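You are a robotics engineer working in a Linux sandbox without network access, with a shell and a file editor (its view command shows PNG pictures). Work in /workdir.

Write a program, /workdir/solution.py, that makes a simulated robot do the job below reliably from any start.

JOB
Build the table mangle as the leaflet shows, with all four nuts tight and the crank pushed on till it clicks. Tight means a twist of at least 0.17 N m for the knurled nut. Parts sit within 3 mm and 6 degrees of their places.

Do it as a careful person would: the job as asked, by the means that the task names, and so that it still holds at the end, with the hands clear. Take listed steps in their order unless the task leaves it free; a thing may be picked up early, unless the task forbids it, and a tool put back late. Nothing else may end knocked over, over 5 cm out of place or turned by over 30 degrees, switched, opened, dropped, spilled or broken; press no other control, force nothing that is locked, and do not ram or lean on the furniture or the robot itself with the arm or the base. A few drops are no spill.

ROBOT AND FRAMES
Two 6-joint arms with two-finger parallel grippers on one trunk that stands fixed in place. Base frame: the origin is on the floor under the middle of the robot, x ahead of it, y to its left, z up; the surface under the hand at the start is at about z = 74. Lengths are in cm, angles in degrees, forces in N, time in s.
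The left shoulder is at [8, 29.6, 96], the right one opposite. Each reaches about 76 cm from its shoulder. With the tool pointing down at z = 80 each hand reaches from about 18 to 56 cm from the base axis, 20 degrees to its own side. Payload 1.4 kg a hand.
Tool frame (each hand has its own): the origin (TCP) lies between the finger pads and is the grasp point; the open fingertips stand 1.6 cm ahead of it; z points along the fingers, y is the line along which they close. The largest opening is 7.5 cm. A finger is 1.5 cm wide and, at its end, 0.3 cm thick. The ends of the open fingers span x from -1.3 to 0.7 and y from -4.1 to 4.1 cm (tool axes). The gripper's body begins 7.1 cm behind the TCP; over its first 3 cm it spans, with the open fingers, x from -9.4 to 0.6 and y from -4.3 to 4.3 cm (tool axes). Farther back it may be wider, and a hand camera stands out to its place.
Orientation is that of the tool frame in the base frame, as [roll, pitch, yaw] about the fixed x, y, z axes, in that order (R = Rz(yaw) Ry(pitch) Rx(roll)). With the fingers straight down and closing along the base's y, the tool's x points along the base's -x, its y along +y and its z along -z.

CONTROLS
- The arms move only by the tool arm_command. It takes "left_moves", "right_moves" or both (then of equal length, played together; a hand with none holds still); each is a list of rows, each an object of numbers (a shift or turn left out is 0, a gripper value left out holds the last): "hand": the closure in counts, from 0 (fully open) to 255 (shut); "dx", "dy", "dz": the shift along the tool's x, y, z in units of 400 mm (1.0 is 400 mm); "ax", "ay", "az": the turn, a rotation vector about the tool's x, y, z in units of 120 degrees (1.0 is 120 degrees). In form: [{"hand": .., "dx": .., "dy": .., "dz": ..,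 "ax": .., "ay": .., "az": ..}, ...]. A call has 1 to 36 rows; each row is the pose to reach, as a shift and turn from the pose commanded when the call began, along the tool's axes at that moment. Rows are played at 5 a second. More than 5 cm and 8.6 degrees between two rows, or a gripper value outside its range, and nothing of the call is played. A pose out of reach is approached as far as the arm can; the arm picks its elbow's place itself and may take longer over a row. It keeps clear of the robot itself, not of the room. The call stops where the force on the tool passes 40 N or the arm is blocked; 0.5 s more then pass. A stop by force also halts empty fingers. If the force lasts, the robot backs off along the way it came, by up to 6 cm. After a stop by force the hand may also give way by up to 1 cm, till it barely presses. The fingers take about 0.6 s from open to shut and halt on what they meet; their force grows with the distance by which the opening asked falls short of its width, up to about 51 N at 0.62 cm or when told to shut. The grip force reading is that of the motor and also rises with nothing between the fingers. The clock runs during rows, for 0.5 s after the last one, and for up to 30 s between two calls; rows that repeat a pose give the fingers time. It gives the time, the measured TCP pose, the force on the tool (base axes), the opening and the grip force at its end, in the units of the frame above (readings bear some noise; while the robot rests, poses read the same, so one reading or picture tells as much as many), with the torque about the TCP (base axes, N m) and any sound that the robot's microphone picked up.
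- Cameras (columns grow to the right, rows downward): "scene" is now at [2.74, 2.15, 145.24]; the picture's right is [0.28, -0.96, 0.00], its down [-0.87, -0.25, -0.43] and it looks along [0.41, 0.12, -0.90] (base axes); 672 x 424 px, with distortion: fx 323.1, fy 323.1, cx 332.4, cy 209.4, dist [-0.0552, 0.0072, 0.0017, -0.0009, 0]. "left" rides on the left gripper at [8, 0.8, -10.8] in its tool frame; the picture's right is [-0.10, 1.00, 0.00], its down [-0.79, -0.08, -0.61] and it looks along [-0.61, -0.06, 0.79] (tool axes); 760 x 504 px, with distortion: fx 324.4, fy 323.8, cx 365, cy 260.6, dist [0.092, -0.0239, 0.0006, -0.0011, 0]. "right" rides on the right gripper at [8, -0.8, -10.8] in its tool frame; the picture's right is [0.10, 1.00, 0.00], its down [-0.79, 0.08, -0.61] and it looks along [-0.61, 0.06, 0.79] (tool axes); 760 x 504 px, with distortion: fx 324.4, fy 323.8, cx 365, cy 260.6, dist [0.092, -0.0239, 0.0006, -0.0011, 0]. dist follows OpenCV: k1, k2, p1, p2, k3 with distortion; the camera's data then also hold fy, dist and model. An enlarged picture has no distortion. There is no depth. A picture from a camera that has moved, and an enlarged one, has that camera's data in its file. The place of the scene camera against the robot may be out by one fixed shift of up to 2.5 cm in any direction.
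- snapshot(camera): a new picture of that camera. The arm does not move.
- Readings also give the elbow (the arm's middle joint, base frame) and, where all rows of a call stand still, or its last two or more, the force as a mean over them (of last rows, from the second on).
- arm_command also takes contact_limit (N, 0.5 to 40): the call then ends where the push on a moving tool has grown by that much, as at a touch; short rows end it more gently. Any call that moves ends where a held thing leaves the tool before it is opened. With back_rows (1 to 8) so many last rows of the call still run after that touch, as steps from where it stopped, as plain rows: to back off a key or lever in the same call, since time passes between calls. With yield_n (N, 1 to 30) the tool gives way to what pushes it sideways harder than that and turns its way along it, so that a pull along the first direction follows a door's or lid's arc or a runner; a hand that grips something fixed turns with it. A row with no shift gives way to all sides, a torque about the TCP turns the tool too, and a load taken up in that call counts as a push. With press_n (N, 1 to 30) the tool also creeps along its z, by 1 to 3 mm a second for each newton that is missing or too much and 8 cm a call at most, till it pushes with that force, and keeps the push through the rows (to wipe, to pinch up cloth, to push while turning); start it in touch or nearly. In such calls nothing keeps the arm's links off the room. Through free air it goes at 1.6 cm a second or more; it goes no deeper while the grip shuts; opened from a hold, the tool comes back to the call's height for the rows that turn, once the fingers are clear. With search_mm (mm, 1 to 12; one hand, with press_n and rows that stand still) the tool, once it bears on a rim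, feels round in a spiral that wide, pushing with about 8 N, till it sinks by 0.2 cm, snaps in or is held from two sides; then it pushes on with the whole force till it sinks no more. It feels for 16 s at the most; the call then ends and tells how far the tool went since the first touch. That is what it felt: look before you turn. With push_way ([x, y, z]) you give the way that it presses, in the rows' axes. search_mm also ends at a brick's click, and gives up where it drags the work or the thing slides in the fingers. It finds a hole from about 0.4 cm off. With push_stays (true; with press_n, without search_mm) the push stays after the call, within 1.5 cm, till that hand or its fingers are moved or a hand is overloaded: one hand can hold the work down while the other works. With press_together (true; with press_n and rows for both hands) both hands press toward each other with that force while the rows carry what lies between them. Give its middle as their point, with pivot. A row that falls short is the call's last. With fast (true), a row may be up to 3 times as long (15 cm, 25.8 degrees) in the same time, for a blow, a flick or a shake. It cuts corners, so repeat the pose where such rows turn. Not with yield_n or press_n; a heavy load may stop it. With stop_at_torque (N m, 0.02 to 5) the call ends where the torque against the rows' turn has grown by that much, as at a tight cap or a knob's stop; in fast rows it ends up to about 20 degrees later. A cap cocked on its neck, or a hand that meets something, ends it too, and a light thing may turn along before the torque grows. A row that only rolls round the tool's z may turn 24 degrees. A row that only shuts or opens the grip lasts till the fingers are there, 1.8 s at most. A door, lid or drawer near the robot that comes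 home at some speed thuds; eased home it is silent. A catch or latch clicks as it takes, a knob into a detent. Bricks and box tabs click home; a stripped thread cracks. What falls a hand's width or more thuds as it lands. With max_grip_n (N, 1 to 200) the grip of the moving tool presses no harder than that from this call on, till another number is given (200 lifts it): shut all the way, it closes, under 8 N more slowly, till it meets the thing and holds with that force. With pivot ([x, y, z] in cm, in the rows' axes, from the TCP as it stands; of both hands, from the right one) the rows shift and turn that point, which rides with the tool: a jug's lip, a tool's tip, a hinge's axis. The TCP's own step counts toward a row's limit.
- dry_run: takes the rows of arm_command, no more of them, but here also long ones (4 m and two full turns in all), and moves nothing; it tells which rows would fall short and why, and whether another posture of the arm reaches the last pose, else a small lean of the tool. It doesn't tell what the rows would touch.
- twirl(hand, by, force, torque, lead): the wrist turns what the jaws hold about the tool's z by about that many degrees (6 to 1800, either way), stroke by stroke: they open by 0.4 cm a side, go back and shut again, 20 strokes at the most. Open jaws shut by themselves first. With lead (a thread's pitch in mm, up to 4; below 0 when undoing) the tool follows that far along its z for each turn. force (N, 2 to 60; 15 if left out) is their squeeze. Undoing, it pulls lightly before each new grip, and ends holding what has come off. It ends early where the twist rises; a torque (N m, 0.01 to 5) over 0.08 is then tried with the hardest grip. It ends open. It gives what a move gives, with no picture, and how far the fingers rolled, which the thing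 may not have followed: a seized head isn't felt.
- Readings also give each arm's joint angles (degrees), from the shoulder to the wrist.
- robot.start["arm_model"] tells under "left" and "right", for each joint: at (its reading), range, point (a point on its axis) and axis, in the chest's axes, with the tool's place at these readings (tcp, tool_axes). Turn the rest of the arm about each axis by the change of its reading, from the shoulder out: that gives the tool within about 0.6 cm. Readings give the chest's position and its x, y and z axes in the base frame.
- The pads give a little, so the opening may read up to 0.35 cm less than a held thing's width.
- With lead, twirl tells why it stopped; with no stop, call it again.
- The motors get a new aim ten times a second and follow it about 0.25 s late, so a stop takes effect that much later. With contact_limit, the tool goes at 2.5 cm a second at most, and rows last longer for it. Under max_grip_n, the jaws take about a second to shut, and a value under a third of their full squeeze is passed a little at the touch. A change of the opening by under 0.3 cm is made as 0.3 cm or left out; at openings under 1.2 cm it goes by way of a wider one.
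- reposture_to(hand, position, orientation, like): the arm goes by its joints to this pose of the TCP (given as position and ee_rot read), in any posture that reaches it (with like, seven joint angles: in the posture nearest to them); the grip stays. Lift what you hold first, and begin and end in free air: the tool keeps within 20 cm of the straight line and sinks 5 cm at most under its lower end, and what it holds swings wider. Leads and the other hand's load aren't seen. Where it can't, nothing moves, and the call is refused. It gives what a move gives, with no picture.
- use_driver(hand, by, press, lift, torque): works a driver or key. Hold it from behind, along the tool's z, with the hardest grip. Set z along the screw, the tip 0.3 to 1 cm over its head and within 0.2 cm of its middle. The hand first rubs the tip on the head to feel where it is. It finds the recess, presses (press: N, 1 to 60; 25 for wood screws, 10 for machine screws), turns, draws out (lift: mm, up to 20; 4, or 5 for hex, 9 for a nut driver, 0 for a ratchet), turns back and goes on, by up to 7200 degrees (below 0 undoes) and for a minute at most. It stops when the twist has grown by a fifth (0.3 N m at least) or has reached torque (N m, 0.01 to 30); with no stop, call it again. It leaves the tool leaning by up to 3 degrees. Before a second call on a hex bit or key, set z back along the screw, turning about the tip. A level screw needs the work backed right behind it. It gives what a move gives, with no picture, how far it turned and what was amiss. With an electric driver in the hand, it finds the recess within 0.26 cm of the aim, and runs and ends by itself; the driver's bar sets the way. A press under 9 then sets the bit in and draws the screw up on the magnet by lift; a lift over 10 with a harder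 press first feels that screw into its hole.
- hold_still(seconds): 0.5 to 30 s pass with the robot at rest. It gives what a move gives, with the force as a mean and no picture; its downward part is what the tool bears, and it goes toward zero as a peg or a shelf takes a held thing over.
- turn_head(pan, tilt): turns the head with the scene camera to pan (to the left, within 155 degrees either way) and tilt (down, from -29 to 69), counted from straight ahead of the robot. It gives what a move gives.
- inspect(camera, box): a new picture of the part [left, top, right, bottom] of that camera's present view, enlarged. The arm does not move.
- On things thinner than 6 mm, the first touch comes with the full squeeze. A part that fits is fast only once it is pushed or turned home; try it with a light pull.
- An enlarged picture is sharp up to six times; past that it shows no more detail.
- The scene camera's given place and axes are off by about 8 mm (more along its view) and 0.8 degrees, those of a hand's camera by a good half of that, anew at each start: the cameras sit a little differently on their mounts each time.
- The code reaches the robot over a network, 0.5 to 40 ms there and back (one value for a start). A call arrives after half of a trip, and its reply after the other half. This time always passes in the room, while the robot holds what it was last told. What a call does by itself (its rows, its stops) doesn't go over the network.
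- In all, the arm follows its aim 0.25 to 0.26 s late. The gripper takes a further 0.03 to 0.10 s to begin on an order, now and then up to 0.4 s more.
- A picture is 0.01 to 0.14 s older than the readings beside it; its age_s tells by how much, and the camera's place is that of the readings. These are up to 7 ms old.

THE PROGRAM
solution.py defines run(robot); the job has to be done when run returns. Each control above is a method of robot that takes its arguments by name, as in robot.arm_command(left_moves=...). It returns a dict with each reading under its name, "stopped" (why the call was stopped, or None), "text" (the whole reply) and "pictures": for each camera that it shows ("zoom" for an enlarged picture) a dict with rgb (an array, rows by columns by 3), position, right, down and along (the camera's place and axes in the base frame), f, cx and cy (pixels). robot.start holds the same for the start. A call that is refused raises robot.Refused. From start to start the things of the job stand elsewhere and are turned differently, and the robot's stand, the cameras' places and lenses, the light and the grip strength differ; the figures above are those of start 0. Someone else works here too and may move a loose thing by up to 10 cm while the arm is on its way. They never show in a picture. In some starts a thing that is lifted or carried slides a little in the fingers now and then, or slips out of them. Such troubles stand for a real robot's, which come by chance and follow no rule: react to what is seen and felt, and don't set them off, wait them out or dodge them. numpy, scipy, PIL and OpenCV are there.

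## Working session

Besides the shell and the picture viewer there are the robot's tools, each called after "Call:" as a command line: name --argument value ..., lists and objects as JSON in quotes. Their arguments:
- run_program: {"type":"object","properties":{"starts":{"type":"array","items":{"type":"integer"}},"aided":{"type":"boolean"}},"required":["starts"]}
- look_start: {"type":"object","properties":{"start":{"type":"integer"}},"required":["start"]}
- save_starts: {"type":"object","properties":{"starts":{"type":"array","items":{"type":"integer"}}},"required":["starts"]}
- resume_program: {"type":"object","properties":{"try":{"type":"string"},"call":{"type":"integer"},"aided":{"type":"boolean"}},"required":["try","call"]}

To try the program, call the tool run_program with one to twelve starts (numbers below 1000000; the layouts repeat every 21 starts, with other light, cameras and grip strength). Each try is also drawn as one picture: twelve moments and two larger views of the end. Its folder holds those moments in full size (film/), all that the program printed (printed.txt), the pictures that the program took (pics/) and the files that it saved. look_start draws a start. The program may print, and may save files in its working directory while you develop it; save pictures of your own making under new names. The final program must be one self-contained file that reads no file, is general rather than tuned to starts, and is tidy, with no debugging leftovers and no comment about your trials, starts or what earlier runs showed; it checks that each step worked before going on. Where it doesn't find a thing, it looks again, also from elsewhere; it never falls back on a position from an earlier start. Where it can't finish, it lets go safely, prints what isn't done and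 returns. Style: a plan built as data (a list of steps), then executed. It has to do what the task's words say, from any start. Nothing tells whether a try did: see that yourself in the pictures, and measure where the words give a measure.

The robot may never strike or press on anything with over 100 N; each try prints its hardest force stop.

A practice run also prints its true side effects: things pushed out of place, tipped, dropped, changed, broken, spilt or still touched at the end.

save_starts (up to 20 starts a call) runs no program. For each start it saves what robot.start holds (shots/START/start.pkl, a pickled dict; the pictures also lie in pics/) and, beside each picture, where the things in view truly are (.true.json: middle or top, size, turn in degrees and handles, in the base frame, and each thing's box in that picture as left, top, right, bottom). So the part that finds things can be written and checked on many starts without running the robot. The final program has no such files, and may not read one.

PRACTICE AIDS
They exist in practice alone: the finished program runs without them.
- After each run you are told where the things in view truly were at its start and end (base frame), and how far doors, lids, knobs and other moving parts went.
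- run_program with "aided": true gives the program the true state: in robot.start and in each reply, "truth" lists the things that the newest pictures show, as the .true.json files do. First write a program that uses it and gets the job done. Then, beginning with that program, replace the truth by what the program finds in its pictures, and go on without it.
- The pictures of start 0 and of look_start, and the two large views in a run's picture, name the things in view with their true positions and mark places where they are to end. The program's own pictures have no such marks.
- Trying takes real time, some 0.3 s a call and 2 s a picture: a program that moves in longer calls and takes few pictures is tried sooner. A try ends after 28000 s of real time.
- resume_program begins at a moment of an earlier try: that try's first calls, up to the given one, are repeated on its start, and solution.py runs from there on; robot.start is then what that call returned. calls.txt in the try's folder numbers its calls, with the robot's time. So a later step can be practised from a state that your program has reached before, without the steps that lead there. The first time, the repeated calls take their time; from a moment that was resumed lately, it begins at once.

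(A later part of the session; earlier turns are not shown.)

```bash
cd /workdir/dev; cat job.py
```

```text
from move import *
from contextlib import suppress

# ---------------------------------------------------------------- the plan

class Step:
    """Something to do with a part: its place in the frame, the way that it comes from, and how far out along it it enters.

    A part is let go at one of its release lengths, with the fingers opened by spare, in any of its free turns.
    It goes in straight, unless it has a path of shifts and tilts."""

    def __init__(self, action, kind, place, entry, way=UP, releases=(0.,), spare=1., path=(), turns=(np.eye(4),)):
        self.action, self.kind, self.place, self.entry, self.way = action, kind, place, entry, np.array(way, float)
        self.releases, self.spare, self.path, self.turns = releases, spare, path, turns


ENDS = (CHEEK, -CHEEK)
STUDS = [(x, y) for x in ENDS for y in (STUD, -STUD)]
DRIVE_AXIS, TOP_AXIS, NUT_SEAT, THREAD = 8.2, 13.15, 20.12, 0.6
CRANK_PLACE, HUB_END = shift(15.1, 0, DRIVE_AXIS), (2.92, 0, 0)
# The pan goes between its ribs with one corner first, then with one side, then whole.
PAN_CORNER = shift(10, -2.75, BASE_TOP)
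ROCKING = [PAN_CORNER @ shift(x, y, z) @ turn_y(pitch) @ turn_x(roll) @ inv(PAN_CORNER) for x, y, z, pitch, roll in
           [(-0.45, 0.4, 0.85, 4, 8), (-0.45, 0.4, -0.2, 4, 8), (0.6, 0.4, -0.2, 4, 8), (0.6, 0.4, -0.1, 0, 8),
            (0.3, -0.7, -0.1, 0, 8), (0.3, -0.7, -0.15, 0, 0), (0, 0, -0.3, 0, 0)]]
PLAN = [Step('set_up', FRAME, np.eye(4), 0.),
        Step('fit', PAN, shift(z=BASE_TOP), 0.5, path=ROCKING),
        *[Step('fit', WOOD, shift(x, 0, SLOT_FLOOR), 10.65, releases=(7., 7.7, 8.4, 9.1)) for x in ENDS],
        Step('fit', DRIVE_ROLLER, shift(z=DRIVE_AXIS), 8.85),
        Step('fit', TOP_ROLLER, shift(z=TOP_AXIS), 3.9),
        *[Step('fit', BRASS, shift(x, 0, 13.5), 2.75, releases=(0.8, 1.4)) for x in ENDS],
        *[Step('fit', SPRING, shift(x, 0, 16.5), 1.2, spare=0.8) for x in ENDS],
        Step('fit', RAIL, shift(z=SPACER_TOP), 2.1),
        *[step for x, y in STUDS for step in (Step('fit', NUT, shift(x, y, NUT_SEAT + THREAD), 0.7, releases=(0.1,)),
                                              Step('tighten', NUT, shift(x, y, NUT_SEAT), THREAD, spare=1.1))],
        *[Step('fit', BOARD, shift(0, y, BRACKET_TOP), 1.5, releases=(0., 0.7), spare=0.7) for y in (BOARD_PEG, -BOARD_PEG)],
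        Step('fit', CRANK, CRANK_PLACE, 2.1, way=(1, 0, 0), releases=(0.5,), turns=ABOUT_X),
        Step('click', CRANK, CRANK_PLACE, 2.1, way=(1, 0, 0), turns=ABOUT_X)]
HOVER, BRINK, PECK, POKE_RUN_UP = 1.2, 0.35, 0.14, 4.
PECKS = [[(0, 0)], [(0, 0), (-1, 0), (1, 0)], [(0, -1), (0, 1), (-2, 0), (2, 0)], [(-1, -1), (1, 1), (-1, 1), (1, -1)],
         [(-3, 0), (3, 0), (0, -2), (0, 2)]]
PITCH, LEAST_STROKE, LONGEST_STROKE = 0.1, 60., 112.5
RUNNING_GRIP, SEATING_TWIST, TIGHT_TWIST, LEAST_TWIST = 25., 0.18, 0.36, 0.28


# ---------------------------------------------------------------- fitting the parts

class Fitter(Mover):
    """Fits parts into the frame."""

    def side_view(self, points):
        """A picture from the scene camera, with the camera's pose fitted to the frame."""
        frame = self.frame
        view = self.scene_view(np.vstack([points, apply(frame.T, frame.shape.corners)]), 1.5)
        starts = [frame.T @ shift(a, b) for a in (-0.7, 0, 0.7) for b in (-0.7, 0, 0.7)]
        score, T, _ = best_fit([view], frame.shape, starts, stiffness(0.8, 1.), 0.3, self.cover(frame), 3, 0.05)
        trace('side', score, untwist(inv(frame.T) @ T) * UNITS)  #DEV
        view.T = frame.T @ inv(T) @ view.T
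        return [view] if score > 0.3 else []

    def gauge(self, arm, spread):
        """Measures the frame and the held part in the same pictures."""
        thing = arm.held
        thing.T = arm.T @ arm.in_hand
        views = [self.pictured(arm, thing, 2.5)]
        if thing.kind.small and spread > 0.2:
            views.insert(0, arm.look())
        if self.see_frame(views, spread) < 0.25:
            raise Trouble('the frame is not where it was')
        if not thing.kind.small:
            views += self.side_view(apply(thing.T, thing.shape.corners))
        if not any(self.see_held(arm, views, slide) for slide in (spread, 0.5, 1.2) if slide >= spread):
            raise Trouble(f'the {thing.kind.name} is not to be made out in the fingers')

    def on_way(self, arm, step, place, length):
        """The pose of the tool with its part some length out from its place."""
        return self.frame.T @ shift(*step.way * length) @ place @ inv(arm.in_hand)

    def length_out(self, arm, step, place):
        return step.way @ (inv(self.frame.T) @ arm.T @ arm.in_hand - place)[:3, 3]

    def approach(self, arm, step, place):
        """Carries the held part to where its way in begins, far enough out for the errors of the map."""
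        lengths = step.entry + HOVER + np.arange(0, 6.1, 0.75)
        q, room = arm.joints(np.array([self.on_way(arm, step, place, length) for length in lengths]))
        clear = arm.free(q, self.relief(), arm.opening, 1.2, apply(arm.in_hand, step.kind.skin), shy=False)
        self.go(arm, self.on_way(arm, step, place, lengths[np.argmax(clear | (np.r_[room[1:], 0] < 4))]))

    def align(self, arm, step, place):
        """Brings the held part to the brink of its way in, till the pictures ask for no more change."""
        length, first = max(step.entry + HOVER, self.length_out(arm, step, place)), None
        for _ in range(6):
            before = self.on_way(arm, step, place, length)
            if first:
                self.set_frame(first[0])
                arm.in_hand = first[1]
            self.gauge(arm, 0.12 if first else 0.5)
            distance, angle = gap(before @ arm.in_hand, self.on_way(arm, step, place, length) @ arm.in_hand)
            change = distance + math.radians(angle) * step.kind.shape.radius
            trace('align', step.kind.name, length, change, untwist(inv(self.frame.T @ place) @ arm.held.T) * UNITS, 'sag', arm.sag * UNITS)  #DEV
            if first and change < 0.15:
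                break
            if change > 0.6:
                arm.reach(self.on_way(arm, step, place, length), 0.5)
            if not first and length < step.entry + HOVER + 1.6:
                first = self.frame.T, arm.in_hand
            length = step.entry + (BRINK if first else HOVER)
            arm.reach(self.on_way(arm, step, place, length), 0.3 if first else 0.8)

    def lower(self, arm, step, place, release):
        """Takes the held part along its way to where it is let go. Returns whether it got there."""
        if step.path:
            arm.move([self.frame.T @ motion @ place @ inv(twist(arm.sag) @ arm.in_hand) for motion in step.path], 0.25)
            trace('rocked', untwist(inv(self.frame.T @ place) @ arm.T @ arm.in_hand) * UNITS, np.array(arm['wrist_force']))  #DEV
            return self.length_out(arm, step, place) < 0.2
        length, end = step.entry + BRINK, release - 0.12
        while length > end:
            length = max(end, length - (0.9 if length > step.entry - 1 or length < 2 else 2.))
            arm.feel(self.on_way(arm, step, place, length), 0.2 if length > step.entry - 1 else 0.4, 22.)
            trace('lower', length, untwist(inv(self.frame.T @ place) @ arm.T @ arm.in_hand) * UNITS, np.array(arm['wrist_force']))  #DEV
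            if self.length_out(arm, step, place) > max(length + 0.25, release + min(0.5, (step.entry - release) / 2)):
                return False
        return True

    def insert(self, arm, step, place, release):
        """Puts the held part in; where it catches, draws it back and tries a little to one side."""
        self.approach(arm, step, place)
        for pecks in PECKS:
            self.check_grip(arm)
            self.align(arm, step, place)
            sideways = unit(np.cross(step.way, (arm.held.centre - (arm.T @ arm.mount)[:3, 3]) @ self.frame.T[:3, :3]))
            for a, b in pecks:
                aim = shift(*PECK * (a * np.cross(sideways, step.way) + b * sideways)) @ place
                if a or b:
                    arm.reach(self.on_way(arm, step, aim, step.entry + BRINK), 0.3)
                if self.lower(arm, step, aim, release):
                    return
                arm.reach(self.on_way(arm, step, aim, step.entry + HOVER), 0.6)
        raise Trouble(f'the {step.kind.name} does not go in')

    def see_fitted(self, arm, thing, step):
        """Measures where a part has come to sit. Returns the score of the fit and the pose in the frame's coordinates."""
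        place = shift(*step.place[:3, 3] - thing.place[:3, 3]) @ thing.place
        views = [arm.look()] + ([self.pictured(arm, thing, 2.)] if thing.kind.small else [])
        self.see_frame(views, 0.3)
        views += self.side_view(apply(thing.T, thing.shape.corners))
        starts = [self.frame.T @ shift(*step.way * length) @ place @ turn
                  for length in np.arange(0, step.entry + 0.5, 0.3) for turn in step.turns]
        hold = stiffness(0.2, (2. if len(step.turns) == 1 else 10., 2., 2.))
        score, T, _ = best_fit(views, thing.shape, starts, hold, 0.1 if len(step.turns) == 1 else 0.3, self.cover(thing), 4, 0.04)
        trace('fitted', thing.kind.name, score, untwist(inv(self.frame.T @ place) @ T) * UNITS, view=views[-1], items=[(thing.shape, T)])  #DEV
        return score, inv(self.frame.T) @ T

    def poke_for(self, spot, way, n=12000):
        """The cost, the arm and the tool's pose that suit best to press on a spot with the shut fingertips.

        The spot, the way of the push and the pose are given in the frame's coordinates."""
        F, relief, options = self.frame.T, self.relief(), []
        pointing = unit(way + 0.7 * self.rng.normal(size=(n, 3)))
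        poses = fingertip_poses(np.array(spot), pointing[pointing @ way > 0.35], self.rng)
        for arm in self.arms:
            T = poses[arm.joints(F @ poses)[1] > 6][:500]
            q, room = arm.joints(np.array([F @ shift(*-way * length) @ T for length in np.linspace(0.8, POKE_RUN_UP, 3)]))
            ok = (room.min(0) > 4) & arm.free(q, relief, 0, 0.3, shy=False).all(0)
            give = np.abs(arm.strain(F @ T[ok], F[:3, :3] @ way * 25)).max(-1, initial=0)
            cost = give / 5 + 0.2 * np.maximum(0, 6 + give - room[:, ok].min(0)) + 2 * (1 - T[ok, :3, 2] @ way)
            options += [(c, arm, U) for c, U in zip(cost, T[ok])]
        return min(options, key=lambda o: o[0], default=(np.inf, None, None))

    def poke(self, spot, way, forces):
        """Presses on a spot of the assembly harder and harder, till something clicks. Returns the arm."""
        cost, arm, T = self.poke_for(spot, way)
        if arm is None:
            raise Trouble('no hand gets to where it has to press')
        trace('poke', arm.side, cost, T[:3, 2], T[:3, 0])  #DEV
        self.go(arm, self.frame.T @ shift(*-way * POKE_RUN_UP) @ T, 0.)
        self.see_frame([arm.look()], 0.5)
        direction, clicks = self.frame.T[:3, :3] @ way, arm.clicks
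        arm.reach(self.frame.T @ shift(*-way) @ T)
        arm.feel(self.frame.T @ T)
        for force in forces:
            length = np.clip((arm.T - self.frame.T @ T)[:3, 3] @ direction, -0.5, 2.)
            stopped = arm.push(shift(*direction * (length + 0.1)) @ self.frame.T @ T, force * direction)
            trace('poked', force, (inv(self.frame.T) @ arm.T - T)[:3, 3], gap(self.frame.T @ T, arm.T)[1], np.array(arm['wrist_force']) @ self.frame.T[:3, :3], arm.clicks)  #DEV
            if stopped or arm.clicks > clicks:
                break
        arm.push(arm.T, 0 * UP)
        arm.move(self.frame.T @ shift(*-way * POKE_RUN_UP) @ T, 1.)
        arm.settle()
        return arm

    def set_up(self, step):
        """Puts the frame within reach, and lets its x point to the end at which the crank is better fitted."""
        self.place_frame()
        roller, crank = (next(s for s in PLAN if s.kind is kind) for kind in (DRIVE_ROLLER, CRANK))
        rollers, poses, costs = self.find(DRIVE_ROLLER), self.frame.T @ HALF_TURN, []
        for T in poses:
            self.set_frame(T)
            relief = self.relief(*self.of_kind(*PARTS[1:]))
            cost = [self.poke_for(apply(CRANK_PLACE, HUB_END), -crank.way)[0], 20., 20.]
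            with suppress(NoGrip):
                cost[1] = self.legs_for(rollers, list(self.stations(roller, relief)))[3]
            with suppress(NoGrip):
                cost[2] = cheapest(list(self.stations(crank, relief)))[0].costs.min()
            swing = apply(T @ CRANK_PLACE @ np.array(ABOUT_X), CRANK.skin)
            costs.append(np.minimum(cost, 20).sum() + 20 * (not relief.clear(swing, 0.5, 0).all()))
            trace('crank end', level(T), np.array(cost), costs[-1])  #DEV
        self.set_frame(poses[np.argmin(costs)])

    def click(self, step):
        """Presses the crank home."""
        crank = self.fitted(step)
        clicks = sum(arm.clicks for arm in self.arms)
        arm = self.poke(apply(crank.place, HUB_END), -step.way, (8, 14, 20, 26, 31))
        self.see_fitted(self.visit(apply(crank.T, CRANK.skin[::9]), 20, 30) or arm, crank, step)
        if sum(arm.clicks for arm in self.arms) == clicks:
            raise Trouble('the crank does not click')

    def stations(self, step, relief):
        """The poses at which the part of a step may be let go, each with its release length."""
        stations, F = {}, self.frame.T
        for k, release in enumerate(step.releases):
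            motions = [shift(*step.way * length) for length in np.linspace(0, step.entry + HOVER - release, 4)]
            motions += [raised(motion, 0.8) for motion in step.path]
            if step.action == 'tighten':
                motions += [shift(z=length) @ step.place @ turn_z(-angle) @ inv(step.place)
                            for length in (0, step.entry) for angle in np.linspace(0, LEAST_STROKE, 3)]
            for turn in step.turns:
                T = F @ shift(*step.way * release) @ step.place @ turn
                stations[Station(step.kind, T, self.arms, relief, F @ motions @ inv(F), step.spare, False, k)] = release
        return stations

    def find(self, kind):
        """The loose things of some kind; what is missing is looked for first."""
        for search in (self.survey, lambda: self.sweep([kind], self.last_place)):
            if self.missing([kind]):
                search()
        loose = [t for t in self.of_kind(kind) if t.place is None]
        if not loose:
            self.seen[:] = False
            raise Trouble(f'no {kind.name} is to be seen')
        return loose

    def leave(self, arm, step, place):
        thing = arm.held
        arm.open(arm.width + step.spare)
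        arm.held, thing.place, thing.T = None, place, self.frame.T @ place
        arm.move(shift(*self.frame.T[:3, :3] @ UP * 3) @ arm.aim, 1.)
        score, place = self.see_fitted(arm, thing, step)
        if thing.kind is CRANK and score > 0.3:
            thing.place = place
            self.set_frame(self.frame.T)

    def fit(self, step):
        things = self.find(step.kind)
        stations = self.stations(step, self.relief(*things))
        arm, station, T = self.fetch(things, list(stations))
        release = stations[station]
        place = shift(*-step.way * release) @ inv(self.frame.T) @ T
        self.insert(arm, step, place, release)
        self.leave(arm, step, place)

    def fitted(self, step):
        return min((t for t in self.of_kind(step.kind) if t.place is not None), key=lambda t: gap(t.place, step.place)[0])

    def stroke_angles(self, arm, step, place, relief):
        """The angles about its stud through which a nut can be turned in one stroke."""
        angles = np.arange(-LONGEST_STROKE, LONGEST_STROKE + 1, 7.5)
        q, room = arm.joints(np.array([[self.on_way(arm, step, place @ turn_z(-a), length) for a in angles] for length in (0, step.entry)]))
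        ok = ((room > 4) & arm.free(q, relief, arm.width + step.spare, shy=False)).all(0)
        ok |= (angles >= 0) & (angles <= LEAST_STROKE)
        stretch = np.cumsum(~ok)
        angles = angles[ok & (stretch == stretch[len(angles) // 2])]
        return angles[np.abs(angles - np.median(angles) - 1) <= LONGEST_STROKE / 2 + 3.7]

    def see_nut(self, arm, nut, step, length):
        """Measures how far a nut on its stud stands over its seat."""
        views = [self.pictured(arm, nut, 3.5)]
        self.see_frame(views, 0.25)
        starts = [self.frame.T @ shift(z=length + dz) @ step.place for dz in np.arange(-0.6, 0.61, 0.2)]
        score, T, _ = best_fit(views, nut.shape, starts, stiffness((0.005, 0.005, 0.3), 0.2), 0.07, self.cover(nut), 3, 0.035)
        length = (inv(self.frame.T @ step.place) @ T)[2, 3]
        trace('nut', score, length, view=views[0], items=[(nut.shape, T)])  #DEV
        if score < 0.4:
            raise Trouble('the nut is not to be made out on its stud')
        nut.place = shift(z=max(length, 0)) @ step.place
        self.set_frame(self.frame.T)
        return length

    def try_twist(self, arm, poses):
        """Turns a nut by small steps with the hardest grip till it resists as a tight one. Returns the greatest twist."""
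        arm.close(200)
        twists = []
        for T in between(poses[0], poses[4], 1., 2.5):
            arm.move([T] * 2)
            twists.append(arm['torque'][2])
            if twists[-1] > TIGHT_TWIST or len(twists) > 3 and max(twists) < SEATING_TWIST:
                break
        trace('twists', np.array(twists))  #DEV
        return np.mean(sorted(twists)[-2:])

    def tighten(self, step):
        """Runs a nut down its stud stroke by stroke, and turns it tight."""
        nut = self.fitted(step)
        relief = self.relief(nut)
        station, k, turn, g = cheapest(list(self.stations(step, relief)))
        arm, place = self.arms[k], step.place @ NUT.turns[turn]
        arm.in_hand, arm.width = inv(NUT.grips[g]), NUT.widths[g]
        angles, length, opening = self.stroke_angles(arm, step, place, relief), step.entry, arm.width + step.spare
        self.go(arm, self.on_way(arm, step, place, step.entry + HOVER + 0.6), opening)
        length = self.see_nut(arm, nut, step, length)
        arm.reach(self.on_way(arm, step, place, length))
        arm.sweep_through([self.on_way(arm, step, place @ turn_z(-a), length) for a in angles[angles <= 0][::-1]])
        seated, advance = False, PITCH * np.ptp(angles) / 360
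        for count in range(int(2 * THREAD / advance)):
            if count % 5 == 0 or seated:
                length = self.see_nut(arm, nut, step, length)
            poses = [self.on_way(arm, step, place @ turn_z(-a), max(0, length) - 0.04) for a in angles]
            if gap(arm.aim, poses[0])[0] > 0.08:
                arm.move(poses[0])
            if (seated or length < -0.12) and self.try_twist(arm, poses) > LEAST_TWIST and length < 0.22:
                arm.move(arm.T)
                arm.open(opening)
                arm.move(raised(arm.aim, 3), 1.)
                return
            now = int(np.argmin([gap(T, arm.aim)[1] for T in poses]))
            seated = arm.sweep_through(poses[now:], 255, max_grip_n=RUNNING_GRIP, stop_at_torque=SEATING_TWIST)
            trace('stroke', length, untwist(inv(poses[-1]) @ arm.T) * UNITS, np.array(arm['wrist_force']), arm['torque'][2], arm['width'])  #DEV
            now = int(np.argmin([gap(T, arm.aim)[1] for T in poses]))
            arm.sweep_through(poses[now::-1], closure_for(opening))
            length -= advance
        raise Trouble('the nut does not come tight')

    def recover(self):
        """Gets the hands clear and empty after a trouble."""
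        for arm in self.arms:
            if arm.held:
                with suppress(Trouble):
                    self.check_grip(arm)
            arm.back_off(self.relief())
            if arm.held:
                self.put_down(arm)

    def persist(self, action, *arguments, tries=10):
        """Does something, and begins it again after each trouble."""
        for attempt in range(tries):
            try:
                if attempt:
                    self.recover()
                return action(*arguments)
            except Trouble as trouble:
                trace('TROUBLE', trouble)  #DEV
                if attempt == tries - 1:
                    raise

    def prepare(self):
        """Maps the table, and learns the errors of the arms and their cameras."""
        self.persist(self.map_table, tries=3)
        for arm, count in zip(self.arms, (9, 7)):
            arm.find_mount()
            self.persist(self.calibrate, arm, count, tries=3)
            self.persist(self.park, arm)
        self.persist(self.survey)
        self.persist(self.sweep, PARTS)
```

```bash
cd /workdir/dev; cat parts.py
```

```text
from kin import *
from functools import lru_cache

# ---------------------------------------------------------------- the parts

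TABLE = 74.
CHEEK, STUD, BOARD_PEG = 12.5, 2.9, 7.
BASE_TOP, SLOT_FLOOR, BRACKET_TOP, POST_TOP, SPACER_TOP, STUD_TOP = 1.4, 5.6, 8.39, 16.25, 19.31, 21.4
HALF_TURN = [np.eye(4), turn_z(180)]


def frame_shape():
    solids = [prism(rounded(14.95, 7.43, 2), 2, 0.4, BASE_TOP, 'base')]
    for sx in (1, -1):
        x = sx * CHEEK
        solids.append(prism([(-6.16, BASE_TOP), (6.16, BASE_TOP), (4, SLOT_FLOOR), (-4, SLOT_FLOOR)], 0, x - 0.97, x + 0.97))
        for sy in (1, -1):
            post = [(0.9, SLOT_FLOOR), (4, SLOT_FLOOR), (4, 15.84), (3.7, POST_TOP), (1.12, POST_TOP), (0.9, 15.86)]
            bracket = [(4, 3.67), (9.38, 7.78), (9.38, BRACKET_TOP), (4, BRACKET_TOP)]
            solids.append(prism(np.array(post) * (sy, 1), 0, x - 0.97, x + 0.97))
            solids.append(prism(np.array(bracket) * (sy, 1), 0, x - 0.78, x + 0.78))
            solids += rod(2, (x, sy * STUD), 0.65, POST_TOP, SPACER_TOP, 'spacer')
            solids += rod(2, (x, sy * STUD), 0.29, SPACER_TOP, STUD_TOP, 'stud', (0, 0.1))
            solids += rod(2, (x, sy * BOARD_PEG), 0.37, BRACKET_TOP, 9.89, 'peg', (0, 0.14))
    return Shape(solids, spacing=0.2)


def bearing_solids(back, face):
    """Block with two flanges and a round seat in one face."""
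    r, depth = 0.83, 0.37
    ys = np.linspace(-1, 1, 7) * math.sqrt(r * r - (r - depth) ** 2)
    zs = np.r_[face, face - np.sign(face - back) * (np.sqrt(r * r - ys ** 2) - r + depth), face]
    solids = []
    for x0, x1, half in ((-1.07, 1.07, 0.79), (1.07, 1.47, 1.33), (-1.47, -1.07, 1.33)):
        y = np.r_[-half, ys, half]
        solids += [prism([(y[i], back), (y[i + 1], back), (y[i + 1], zs[i + 1]), (y[i], zs[i])], 0, x0, x1)
                   for i in range(8)]
    return solids


def roller_shape(long_end):
    solids = rod(0, (0, 0), 2.5, -10.8, 10.8, 'body', (0.2, 0.2)) + rod(0, (0, 0), 0.8, -10.8, -14.4, 'shaft', (0, 0.12))
    if long_end:
        solids += rod(0, (0, 0), 0.8, 10.8, 15.1, 'shaft') + rod(0, (0, 0), 0.6, 15.1, 17.2, 'shaft', (0, 0.12))
    else:
        solids += rod(0, (0, 0), 0.8, 10.8, 14.4, 'shaft', (0, 0.12))
    return Shape(solids, [ring(circle(1.7), 0, s * 10.8) for s in (1, -1)], spacing=0.2)


def rail_shape():
    x = np.linspace(-11.4, 11.4, 17)
    arch = np.r_[np.c_[x, 3.8 - 2.93 * (x / 11.4) ** 2], [(11.4, 0), (-11.4, 0)]]
    solids = [box(s * 11.4, s * 13.8, -4.1, 4.1, 0, 0.76, 'plate') for s in (1, -1)] + [prism(arch, 1, -0.72, 0.72)]
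    holes = [ring(circle(0.36, (a * CHEEK, b * STUD)), 2, 0.76) for a in (1, -1) for b in (1, -1)]
    return Shape(solids, holes, spacing=0.15)


def pan_shape():
    wall = Solid(section(rounded(9.8, 2.55, 0.75), 2, 0), section(rounded(10, 2.75, 0.75), 2, 2))
    return Shape([wall], [ring(rounded(9.8, 2.55, 0.55), 2, 2)], spacing=0.15)


def nut_shape():
    solids = rod(2, (0, 0), 0.71, 0, 0.55) + rod(2, (0, 0), 1.17, 0.55, 1.6, bevel=(0.05, 0.1))
    return Shape(solids, [ring(circle(0.33), 2, z) for z in (0, 1.6)], spacing=0.06)


def board_shape():
    holes = [ring(circle(0.44, (s * CHEEK, 0)), 2, 1.2) for s in (1, -1)]
    return Shape([box(-13.8, 13.8, -2.4, 2.4, 0, 1.2)], holes, spacing=0.15)


def crank_shape():
    arm = [(0.79, -1), (0.79, -6.08), (0, -6.63), (-0.79, -6.08), (-0.79, -1)]
    handle = [(2.9, 0.75), (3.4, 1.12), (5., 1.05), (7.7, 1.27), (8.85, 1.27), (9.45, 0.75)]
    solids = rod(0, (0, 0), 1.28, 0, 2.92, bevel=(0.06, 0.06)) + [prism(arm, 0, 2.25, 2.89)]
    solids += [cone(0, (0, -5.7), r0, r1, x0, x1, 'handle') for (x0, r0), (x1, r1) in zip(handle, handle[1:])]
    return Shape(solids, [ring(circle(0.74), 0, 0), ring(circle(1.28), 0, 2.12)], spacing=0.1)


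def pinches(centres, closing, width, leans, depths=(0.65,), cost=0.):
    """Grips as (tool pose in the part's frame, width, cost). closing turns the tool about the centre."""
    return [(shift(*centre) @ closing @ tool(0, lean) @ shift(0.05, 0, -depth), width, cost + 0.3 * i + 0.4 * j)
            for i, centre in enumerate(centres) for lean in leans for j, depth in enumerate(depths)]


@lru_cache(None)
def finger_skin(opening):
    return skin([s for s in fingers(opening) if s.tag == 'finger'], 0.6)


def set_down(shape, T):
    """A pose shifted so that the shape stands on the level plane with its middle over the origin."""
    return shift(*-apply(T, shape.centre)[:2], -apply(T, shape.corners)[:, 2].min()) @ T


class Kind:
    """A sort of thing: its shape and paint, the turns that leave it unchanged, its grips and how it can lie."""

    def __init__(self, name, count, shape, paint, turns, grips=(), ups=((0, 0, 1),), spare=1.6, force=200):
        self.name, self.count, self.shape, self.paint, self.turns = name, count, shape, paint, np.array(turns)
        grips = [g for g in grips if shape.distance(apply(g[0], finger_skin(g[1] + 0.4))).min() > 0]
        self.grips, self.widths, self.costs = (np.array([g[k] for g in grips]) for k in range(3))
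        self.spare, self.force, self.small = spare, force, shape.radius < 4
        self.skin = skin(shape.solids, 0.9)
        self.rests = [set_down(shape, pose(Rotation.align_vectors([(0, 0, 1)], [up])[0].as_matrix())) for up in unit(ups)]
        self.stands = [T for T in self.rests if np.abs(T[2, :3]).max() > 0.99]

    def yaws(self, rest, step):
        """Headings that all give a different look in one way of lying."""
        same = sum(abs((rest @ T @ inv(rest))[2, 2] - 1) < 1e-6 for T in self.turns)
        return np.linspace(0, 360 / same, math.ceil(360 / same / step), endpoint=False) if same < 8 else [0.]


ANY_LEAN, SOME_LEAN = range(-165, 181, 15), range(-30, 46, 5)
ABOUT_X, ABOUT_Z = [turn_x(a) for a in range(0, 360, 15)], [turn_z(a) for a in range(0, 360, 15)]
ALONG = [(x, 0) for x in (0, 2, -2, 4, -4)]
STRAIGHT, ACROSS = np.eye(4), turn_z(90)
BLOCK_UPS = [(0, 0, 1), (0, 1, 0), (1, 0, 0)]
WOOD_HEIGHT = 2.2
TURNED_OVER = shift(z=WOOD_HEIGHT) @ turn_x(180)

FRAME = Kind('frame', 1, frame_shape(), 'red', HALF_TURN,
             [(T @ grip, width, cost) for T in HALF_TURN for s in (1, -1) for grip, width, cost in
              pinches([(s * CHEEK, -BOARD_PEG, 7.1)], ACROSS, 1.6, (35, 45, 55), (0.3,)) +
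              pinches([(s * CHEEK, BOARD_PEG, 7.1)], ACROSS, 1.6, (-30, -45), (0.3,)) +
              pinches([(s * CHEEK, -2.6, 12)], ACROSS, 2., (50, 60, 70), (0.2,), 1.) +
              pinches([(s * CHEEK, 2.6, 12)], ACROSS, 2., (-30, -45), (0.2,), 1.) +
              pinches([(-CHEEK, s * 2.45, 12.2)], STRAIGHT, 3.1, (50, 62), (-0.4,), 1.5) +
              pinches([(-CHEEK, s * 2.45, 14.)], STRAIGHT, 3.1, (40,), (0.,), 2.) +
              pinches([(CHEEK, s * 2.45, 12)], STRAIGHT, 3.1, (-35, -45), (0.,), 1.5)], spare=1.1)
PAN = Kind('drip pan', 1, pan_shape(), 'white', HALF_TURN,
           pinches([(x, y, 1.2) for x, y in ALONG], STRAIGHT, 5.4, SOME_LEAN), spare=1.8, force=20)
WOOD = Kind('wooden bearing', 2, Shape(bearing_solids(0, WOOD_HEIGHT), spacing=0.07), 'brown', HALF_TURN,
            pinches([(0, 0, 1.3), (0, 0, 1.65), (0, 0, 0.9)], ACROSS, 3., ANY_LEAN, (0.65, 1.)) +
            pinches([(1.1, 0, 1.1)], STRAIGHT, 2.8, ANY_LEAN, (0.65, 1.), 1.), BLOCK_UPS)
BRASS = Kind('brass bearing', 2, Shape(bearing_solids(3.03, 0.05) + rod(2, (0, 0), 0.46, 3.03, 4.23, bevel=(0, 0.12)), spacing=0.07),
             'brass', HALF_TURN, pinches([(0, 0, 2.), (0, 0, 2.4), (0, 0, 1.5)], ACROSS, 3., ANY_LEAN, (0.65, 1.)) +
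             pinches([(1.1, 0, 1.6)], STRAIGHT, 2.8, ANY_LEAN, (0.65, 1.), 1.), BLOCK_UPS)
DRIVE_ROLLER = Kind('drive roller', 1, roller_shape(True), 'black', ABOUT_X,
                    [g for flip in HALF_TURN for g in pinches([(x, 0, 0) for x in (0.3, 1.8, -1.2)], flip, 5., SOME_LEAN, (0.,))])
TOP_ROLLER = Kind('top roller', 1, roller_shape(False), 'cream', ABOUT_X + [turn_z(180) @ T for T in ABOUT_X],
                  pinches([(x, 0, 0) for x in (0, 1.5, -1.5)], STRAIGHT, 5., SOME_LEAN, (0.,)))
SPRING = Kind('spring', 2, Shape(rod(2, (0, 0), 0.88, 0, 2.6, bevel=(0.07, 0.07)), [ring(circle(0.61), 2, z) for z in (0, 2.6)], spacing=0.06),
              'steel', ABOUT_Z + [shift(z=2.6) @ turn_x(180) @ T for T in ABOUT_Z],
              [g for lean in (*range(-90, 91, 15), 23, 50) for g in
               pinches([(0, 0, 1.7), (0, 0, 1.3)], STRAIGHT, 1.8, [lean], (0.5, 0.9), min(3, ((lean - 38) / 12) ** 2))],
              [(0, 0, 1), (1, 0, 0)])
RAIL = Kind('top rail', 1, rail_shape(), 'red', HALF_TURN,
            pinches([(x, y, 2.7) for x, y in ALONG], STRAIGHT, 1.45, SOME_LEAN))
NUT = Kind('knurled nut', 4, nut_shape(), 'brass', ABOUT_Z, pinches([(0, 0, 1.1)], STRAIGHT, 2.35, (*ANY_LEAN, 8, 22, 48.5), (0.6, 0.85)),
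           [(0, 0, 1), (0.47, 0, 0.88), (1, 0, 0), (0, 0, -1)])
BOARD = Kind('feed board', 2, board_shape(), 'pine', HALF_TURN,
             pinches([(x, y, 0.75) for x, y in ALONG], STRAIGHT, 4.8, SOME_LEAN, (0.95, 1.25)))
CRANK = Kind('crank', 1, crank_shape(), 'black', [np.eye(4)],
             [g for a in (90, -90) for flip in HALF_TURN
              for g in pinches([(x, 0, -5.7) for x in (6.2, 5, 8)], turn_x(a) @ flip, 2.3, SOME_LEAN, (0.6,))], [(0, 1, 0), (0, -1, 0)])
PARTS = [FRAME, RAIL, DRIVE_ROLLER, TOP_ROLLER, BOARD, PAN, CRANK, BRASS, NUT, WOOD, SPRING]

PEG_BOARD = Kind('peg board', 1, Shape([box(-13, 13, -4.9, 4.9, 0, 0.9)]), 'oak', HALF_TURN)
CRADLE = Kind('cradle', 1, Shape([box(-6.4, 6.4, -7.7, 7.7, 0, 0.9), box(-5.8, 5.8, -7, 7, 0.9, 1.2, drawn=False)]),
              'brown', HALF_TURN)
LEAFLET = Kind('leaflet', 1, Shape([prism([(0, 0), (15, 26.1), (15.1, 26.1), (20, 0)], 1, -21, 21)], spacing=0.5),
               'cream', [np.eye(4)])
FIXTURES = [LEAFLET, PEG_BOARD, CRADLE]


class Thing:
    """A thing in the room. A fitted part has a place in the frame's coordinates and moves with it."""

    def __init__(self, kind, T, score=0.):
        self.kind, self.shape, self.T, self.score, self.place = kind, kind.shape, T, score, None

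    @property
    def centre(self):
        return apply(self.T, self.shape.centre)
```

```bash
cd /workdir/dev; cat arm.py
```

```text
from space import *
from functools import lru_cache
from scipy.optimize import least_squares

# ---------------------------------------------------------------- driving an arm

JOINT_PACE = np.array([1.5, 1.5, 1.5, 2.5, 3., 5.])
JOINT_SPREAD = np.array([12., 18, 20, 25, 20, 30])
JOINT_STIFFNESS = np.array([320., 320, 320, 15, 15, 10])
# The errors of the left arm: joint offsets, sag of four joints, shift and turn of the tool, shift and turn of the foot.
# The offsets of the wrist's three joints come with a move of the foot that keeps the fingertips near their readings.
ERROR_MEAN = np.array([0.05, 0.47, 0.13, 0, 0, 0, 0.38, 0.27, 0.69, -0.52, 0.04, 0, -0.11, -0.07, -0.11, 0, 0.23, 0.11, 0, 0, -0.72, -0.06])
ERROR_SPREAD = np.r_[[0.08] * 3, 2.4, 1.7, 2.1, [0.15] * 4, [0.06] * 3, 0.15, 0.15, 0.3, [0.06] * 6]
ERROR_COUPLING = np.c_[np.zeros((3, 16)), [(0.39, -0.01, -0.07, 0.01, -0.01, 0), (-0.02, -0.13, -0.02, -0.04, -0.03, -0.25),
                                           (0, 0.07, 0, 0, 0, -0.02)]]
ERROR_SIGNS = {side: np.r_[[1] * 10, [1, sign, 1, sign, 1, sign] * 2] for side, sign in SIDES.items()}


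class Trouble(Exception):
    """Something did not work out; the step may be tried again."""


class NoGrip(Trouble):
    """A thing lies where no hand can take it."""


def reading_pose(reply, side):
    R = Rotation.from_euler('xyz', reply[side + '_ee_rot'], degrees=True).as_matrix()
    return pose(R, reply[side + '_position'])


@lru_cache(None)
def _hand(tenths):
    solids = fingers(tenths / 10)
    whole = Shape(solids, spacing=0.12)
    sharp = (whole.points[:, 2] > -5) & (whole.points[:, [0, 2]].max(1) > -3)
    rest = [s for s in solids if s.tag != 'finger'] + [box(-10, -7.3, -1.5, 1.5, -11.5, -8.6),
                                                       box(-2, 7, -0.9, 0.9, -12.6, -11.2),
                                                       box(6.8, 9.2, -1.8, 1.8, -12, -9.6),
                                                       cone(2, (-4.4, 0), 2.8, 2.8, -14, -8.6, n=12)]
    return (Shape(solids, layout=tuple(a[sharp] for a in whole.layout)),
            finger_skin(tenths / 10), skin(rest, 1.4))


def hand(opening):
    """The hand's shape, and points on its fingers and on the rest of it."""
    return _hand(int(round(opening * 10)))


class Arm:
    """One arm with its camera. Poses are true ones: the readings corrected by the arm's fitted errors."""

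    def __init__(self, robot, side):
        self.robot, self.side, self.reply = robot, side, robot.start
        self.commanded = self.measured = reading_pose(self.reply, side)
        self.camera = robot.start['pictures'][side]
        self.given_mount = self.mount = inv(self.measured) @ View(self.camera).T
        self.errors, self.sag = ERROR_MEAN * ERROR_SIGNS[side], np.zeros(6)
        self.held = self.grip = self.width = self.in_hand = self.other = self.tint = None
        self.rng, self.shunned, self.clicks = np.random.default_rng(0), [], 0

    def __getitem__(self, name):
        return self.reply[f'{self.side}_{name}']

    @property
    def q(self):
        return solve_joints(self.side, self.measured)[0]

    @property
    def T(self):
        return self.pose(self.q)

    @property
    def aim(self):
        """Where the tool has been told to be."""
        return self.pose(solve_joints(self.side, self.commanded)[0])

    @property
    def opening(self):
        return min(FULL_OPENING, max(0., self['width']))

    def slack(self, q, errors):
        """How far the joints truly stand from their readings."""
        fore, wrist = np.radians(q[..., 1] + q[..., 2]), np.radians(q[..., 1:4].sum(-1))
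        hand_out, swing = np.sin(wrist) * np.sin(np.radians(q[..., 4])), np.cos(wrist) * np.cos(np.radians(q[..., 4]))
        none = 0 * fore
        loads = np.stack([none, np.sin(np.radians(q[..., 1])), np.sin(fore), hand_out, swing, none], -1)
        return errors[:6] + loads * np.r_[0, errors[6:10], 0]

    def ends(self, errors):
        """How the whole arm is moved at its foot, and the tool at its end."""
        tool_move, foot_move = (twist(np.r_[e[:3], np.radians(e[3:])]) for e in (errors[10:16], errors[16:]))
        return shift(*foot(self.side)) @ foot_move @ shift(*-foot(self.side)), tool_move

    def pose(self, q, errors=None):
        e = self.errors if errors is None else errors
        foot_move, tool_move = self.ends(e)
        return foot_move @ chain(self.side, q + self.slack(q, e))[0] @ tool_move

    def joints(self, T):
        """The readings that put the tool at these poses, and the room left to the limits."""
        e, (foot_move, tool_move) = self.errors, self.ends(self.errors)
        true, room = solve_joints(self.side, inv(foot_move) @ T @ inv(tool_move))
        q = true - self.slack(true - self.slack(true, e), e)
        bend = np.radians(q[..., 2]) - math.atan2(6, 24.5)
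        stretch = np.where(true[..., 2] > 13.8, np.degrees(bend) / 2.5, room)
        return q, np.minimum(np.minimum(q - RANGES[:, 0], RANGES[:, 1] - q).min(-1), stretch)

    def free(self, q, relief, opening, margin=0., load=None, shy=True):
        """Whether the arm, with a load given by points in the tool's frame, is clear at these joint angles."""
        T, balls = self.pose(q), chain(self.side, q)[1]
        _, finger_points, body_points = hand(opening)
        ok = (relief.clear(apply(T, finger_points), 0.1 + margin) & relief.clear(balls, 4.2 + min(margin, 1.)) &
              relief.clear(apply(T, body_points), 0.6 + margin, 0.3 + margin) &
              (np.minimum(q - RANGES[:, 0], RANGES[:, 1] - q).min(-1) > 1.5))
        if load is not None:
            ok &= relief.clear(apply(T, load), max(0.2, margin), margin)
        if shy:
            mine = np.concatenate([balls, apply(T, HAND_BALLS)], -2)
            ok &= np.linalg.norm(mine[..., None, :] - self.other.balls(), axis=-1).min((-1, -2)) > 11
        return ok

    def balls(self):
        T, balls = chain(self.side, self.q)
        return np.vstack([balls, apply(T, HAND_BALLS)])

    def bulk(self):
        """The arm and its hand as things that may be in a camera's way."""
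        T, balls = chain(self.side, self.q)
        joints = [foot(self.side), balls[0], balls[1], balls[2], apply(T, (-4.4, 0, -7))]
        links = [tube(a - 4 * unit(b - a), b + 4 * unit(b - a) * (r > 4.5), r)
                 for a, b, r in zip(joints, joints[1:], (5.5, 7, 4.5, 4.5))]
        return [(Shape(links), np.eye(4), 0.), (hand(self.opening)[0], self.T, 0.3)]

    def take_reply(self, reply):
        for arm in (self, self.other):
            arm.reply, arm.measured = reply, reading_pose(reply, arm.side)
        self.clicks += 'click' in reply['text']
        return reply

    def play(self, commands, closure=None, **options):
        """Plays commanded poses as rows. Returns why the arm stopped, or None."""
        while len(commands):
            steps = untwist(inv(self.commanded) @ commands[:36])
            steps = np.c_[steps[:, :3] / 40, np.degrees(steps[:, 3:]) / 120]
            n = int(np.argmax(np.r_[np.maximum(np.abs(steps[:, :3]).max(1), np.linalg.norm(steps[:, 3:], axis=1)), 2] > 1))
            rows = [dict(zip(('dx', 'dy', 'dz', 'ax', 'ay', 'az'), map(float, step))) for step in steps[:n]]
            if closure is not None:
                rows[0]['hand'] = closure
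            stopped = self.take_reply(self.robot.arm_command(**{self.side + '_moves': rows}, **options))['stopped']
            self.commanded, commands = (self.measured, []) if stopped else (commands[n - 1], commands[n:])
            if stopped:
                return stopped
        return None

    def rest(self):
        """Waits till the arm has stopped swaying."""
        for count in range(6):
            before = self.measured
            self.take_reply(self.robot.hold_still(seconds=0.5))
            trace('rest', count, gap(before, self.measured)) if gap(before, self.measured)[0] > 0.08 else 0  #DEV
            if gap(before, self.measured)[0] < 0.08:
                break

    def settle(self):
        """After a move through free air, a command that the arm did not follow has been cut short by the robot."""
        self.rest()
        distance, angle = gap(self.commanded, self.measured)
        if (distance > 0.5 or angle > 2) and (self.held is None or self.held.kind.small):
            self.commanded = self.measured
        self.sag = np.zeros(6)
        self.learn_sag()

    def glide(self, goals, step=1.5, **options):
        """Straight lines through some poses. Returns why the arm stopped, or None."""
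        stops = [self.aim] + list(np.reshape(goals, (-1, 4, 4)))
        q, room = self.joints(np.concatenate([between(a, b, step, 3 * step if step < 2 else 8) for a, b in zip(stops, stops[1:])]))
        if room.min() < 0:
            raise Trouble('a straight move leaves the reach of the arm')
        return self.play(chain(self.side, q)[0], **options)

    def move(self, goals, step=1.5, **options):
        stopped = self.glide(goals, step, **options)
        if stopped:
            raise Trouble(f'the {self.side} arm was stopped: {stopped}')

    def sweep_through(self, poses, closure=None, **options):
        """Works the fingers where the tool stands, then plays poses as rows. Returns why the arm stopped, or None."""
        return self.play(np.array([self.commanded, *chain(self.side, self.joints(np.array(poses))[0])[0]]), closure, **options)

    def reach(self, T, step=1.):
        """A short straight move through free air that allows for the arm's sag."""
        self.move([T @ inv(twist(self.sag))] * 2, step)
        self.rest()
        self.check_arrival()
        self.learn_sag()

    def check_arrival(self):
        """Raises Trouble if the robot has held the tool back from a pose in free air."""
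        if gap(self.commanded, self.measured)[0] > (0.7 if self.held is None or self.held.kind.small else 2.5):
            self.shunned.append(self.aim)
            self.commanded = self.measured
            raise Trouble(f'the {self.side} arm does not get where it is sent')

    def feel(self, T, step=0.5, limit=16.):
        """A slow straight move that ends at a touch. Returns whether it went all the way."""
        return not self.glide([T @ inv(twist(self.sag))] * 2, step, contact_limit=limit)

    def strain(self, T, force):
        """How far the joints give, in degrees, when the tool pushes with some force at a pose."""
        q = self.joints(T)[0][..., None, :]
        levers = (chain(self.side, q + np.eye(6) / 2)[0] - chain(self.side, q - np.eye(6) / 2)[0])[..., :3, 3]
        return np.degrees(np.degrees(levers @ force) / 100 / JOINT_STIFFNESS)

    def push(self, T, *forces):
        """Holds the tool at a pose while it pushes with one force after another. Returns why it stopped, or None."""
        q = self.joints(T)[0]
        stops = [solve_joints(self.side, self.commanded)[0]] + [q + self.strain(T, force) for force in forces]
        rows = np.vstack([line_of(a, b, (0.3, 0.3, 0.3, 2, 2, 2))[1:] for a, b in zip(stops, stops[1:])] + [stops[-1]] * 2)
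        return self.play(chain(self.side, rows)[0])

    def learn_sag(self):
        excess = untwist(inv(self.aim) @ self.T) - self.sag
        size = np.linalg.norm(excess[:3]) + 15 * np.linalg.norm(excess[3:])
        self.sag = self.sag + excess * size ** 2 / (size ** 2 + 0.3 ** 2)

    def travel(self, T, relief, opening=None):
        """Goes to a pose round everything on the table."""
        goal, room = self.joints(T)
        start = solve_joints(self.side, self.commanded)[0]
        load = None if self.held is None else apply(self.in_hand, self.held.kind.skin)
        width = self.opening if opening is None else max(opening, self.opening)
        ends = np.array([start, goal])
        for margin in (2., 1.2, 0.6, 0.3, 0.):
            if room > 0 and self.free(ends, relief, width, margin, load)[int(not margin):].all():
                route = find_route(start, goal, lambda q: self.free(q, relief, width, margin, load),
                                   JOINT_PACE, JOINT_SPREAD, self.rng, 150)
                if route:
                    break
        else:
            raise Trouble(f'no free way for the {self.side} arm')
        step, commands = 3.5 if self.held is None else 2.2, []
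        for a, b in zip(route, route[1:]):
            fine = chain(self.side, line_of(a, b, 1.))[0]
            steps = np.array([gap(p, q) for p, q in zip(fine, fine[1:])]) / (step, 7.)
            n = max(1, math.ceil(steps.max() * len(steps)))
            commands += list(chain(self.side, np.linspace(a, b, n + 1)[list(range(1, n + 1)) + [n]])[0])
        stopped = self.play(np.array(commands), None if opening is None else closure_for(opening))
        if stopped:
            raise Trouble(f'the {self.side} arm was stopped: {stopped}')
        self.settle()

    def back_off(self, relief):
        """Draws the tool out of whatever it is close to, by the shortest straight way that ends in free air."""
        load = None if self.held is None else apply(self.in_hand, self.held.kind.skin)
        self.commanded, T = self.measured, self.T
        ways = unit([(0, 0, 1), (0, 0, 1) - T[:3, 2], -T[:3, 2], (0, 0, 1) + unit(foot(self.side) - T[:3, 3])])
        goals = np.array([shift(*way * length) @ T for length in np.arange(0, 14) for way in ways])
        q, room = self.joints(goals)
        ok = (room > 0) & self.free(q, relief, self.opening, 0.6, load, shy=False)
        if ok.any() and not ok[0]:
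            self.move(goals[np.argmax(ok)], 1.)

    def open(self, opening):
        self.play(np.array([self.commanded] * 2), closure_for(opening))

    def close(self, force):
        self.play(np.array([self.commanded] * 4), 255, max_grip_n=force)

    def look(self, points=None, spare=1., area=None):
        """An enlarged picture that shows some points or an area of the camera's picture, or else all of it."""
        if points is not None:
            area = picture_box(self.camera, apply(inv(self.T @ self.mount), points), spare)
        area = area or [0, 0, *self.camera['rgb'].shape[1::-1]]
        picture = self.robot.inspect(camera=self.side, box=area)['pictures']['zoom']
        view = View(picture)
        self.measured = view.T @ inv(self.given_mount)
        view.q, view.tool = self.q, self.T
        view.T, view.cover = view.tool @ self.mount, [(hand(self.opening)[0], view.tool, 0.12), (ROBOT_BODY, np.eye(4), 0.2)]
        return view

    def find_mount(self):
        """Fits the camera's place on the hand to the outlines of the fingers."""
        sights = []
        for opening in (2.5, FULL_OPENING):
            self.open(opening)
            view = self.look(area=[130, 150, 600, 462])
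            view.T = self.given_mount
            sights.append((view, hand(self.opening)[0]))
        hold = stiffness((0.25, 0.25, 0.5), 0.3, self.given_mount)
        view, shape = sights[-1]
        starts = [shift(*self.given_mount[:3, :3] @ (a, b, 0)) for a in (-0.4, 0, 0.4) for b in (-0.4, 0, 0.4)]
        fits = [fit_pose([view], shape, T, (0.6, 0.4, 0.2), (np.eye(4), hold))[0] for T in starts]
        T = max(fits, key=lambda T: edge_score([view], shape, T, 0.04)[0])
        for reach in (0.2, 0.1, 0.06):
            traces = [Trace(view, shape, T, reach, most=900) for view, shape in sights]
            for _ in range(4):
                information, pull = hold.copy(), hold @ untwist(inv(T))
                for t in traces:
                    H, g = t.equations(inv(t.view.T) @ T, max(1., 0.3 * reach * t.scale), t.contour)
                    information, pull = information + H, pull + g
                T = T @ twist(np.linalg.solve(information, pull))
        self.mount = inv(T) @ self.given_mount


HAND_BALLS = np.array([[0., 0, -1], [-6, 0, -6], [-1, 0, -6], [6.5, 0, -11], [-4.4, 0, -12]])


def closure_for(opening):
    return int(round(255 * (1 - min(opening, FULL_OPENING) / FULL_OPENING)))


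def picture_box(camera, Y, spare):
    """The part of a camera's picture that shows points given in its frame, with some centimetres to spare."""
    Y = Y[Y[:, 2] > 1] if (Y[:, 2] > 1).any() else np.array([[0., 0, 1]])
    size = np.array(camera['rgb'].shape[1::-1], float)
    xy = (Y[:, :2] / Y[:, 2:]).clip(-1.3, 1.3)
    r2 = (xy ** 2).sum(1, keepdims=True)
    uv = xy * (1 + r2 * (camera['dist'][0] + r2 * camera['dist'][1])) * camera['f'] + (camera['cx'], camera['cy'])
    border = spare * camera['f'] / Y[:, 2:]
    lo, hi = (uv - border).min(0).clip(0, size), (uv + border).max(0).clip(0, size)
    half = size / 2 * np.clip(((hi - lo) / size).max(), 1 / 6, 1)
    middle = ((lo + hi) / 2).clip(half, size - half)
    return [int(v) for v in np.round(np.r_[middle - half, middle + half])]


def fit_errors(arms, sightings):
    """Fits the arms' errors to sightings, and returns the shift and turn of the map that goes with them.

    A sighting is (arm, joint angles, pose of the tool on the map, root of its information)."""
    n = len(ERROR_SPREAD)
    groups = [(k, arm, *map(np.array, list(zip(*own))[1:]))
              for k, arm in enumerate(arms) for own in [[s for s in sightings if s[0] is arm]] if own]

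    def correction(x):
        return shift(40 + x[-3], x[-2]) @ turn_z(x[-1]) @ shift(-40)

    def misfits(x):
        errors = x[:2 * n].reshape(2, n) * [ERROR_SIGNS[arm.side] for arm in arms] - ERROR_MEAN
        out = [((errors - errors[:, 3:6] @ ERROR_COUPLING) / ERROR_SPREAD).ravel(), x[2 * n:] / (3, 3, 1)]
        for k, arm, q, seen, roots in groups:
            e = (roots @ untwist(inv(correction(x) @ seen) @ arm.pose(q, x[k * n:k * n + n]))[..., None])[..., 0]
            out.append((e / (1 + (e ** 2).mean(1, keepdims=True) / 4) ** 0.35).ravel())
        return np.concatenate(out)

    x = least_squares(misfits, np.r_[arms[0].errors, arms[1].errors, 0, 0, 0], x_scale='jac', max_nfev=40).x
    arms[0].errors, arms[1].errors = x[:n], x[n:2 * n]
    return correction(x)
```

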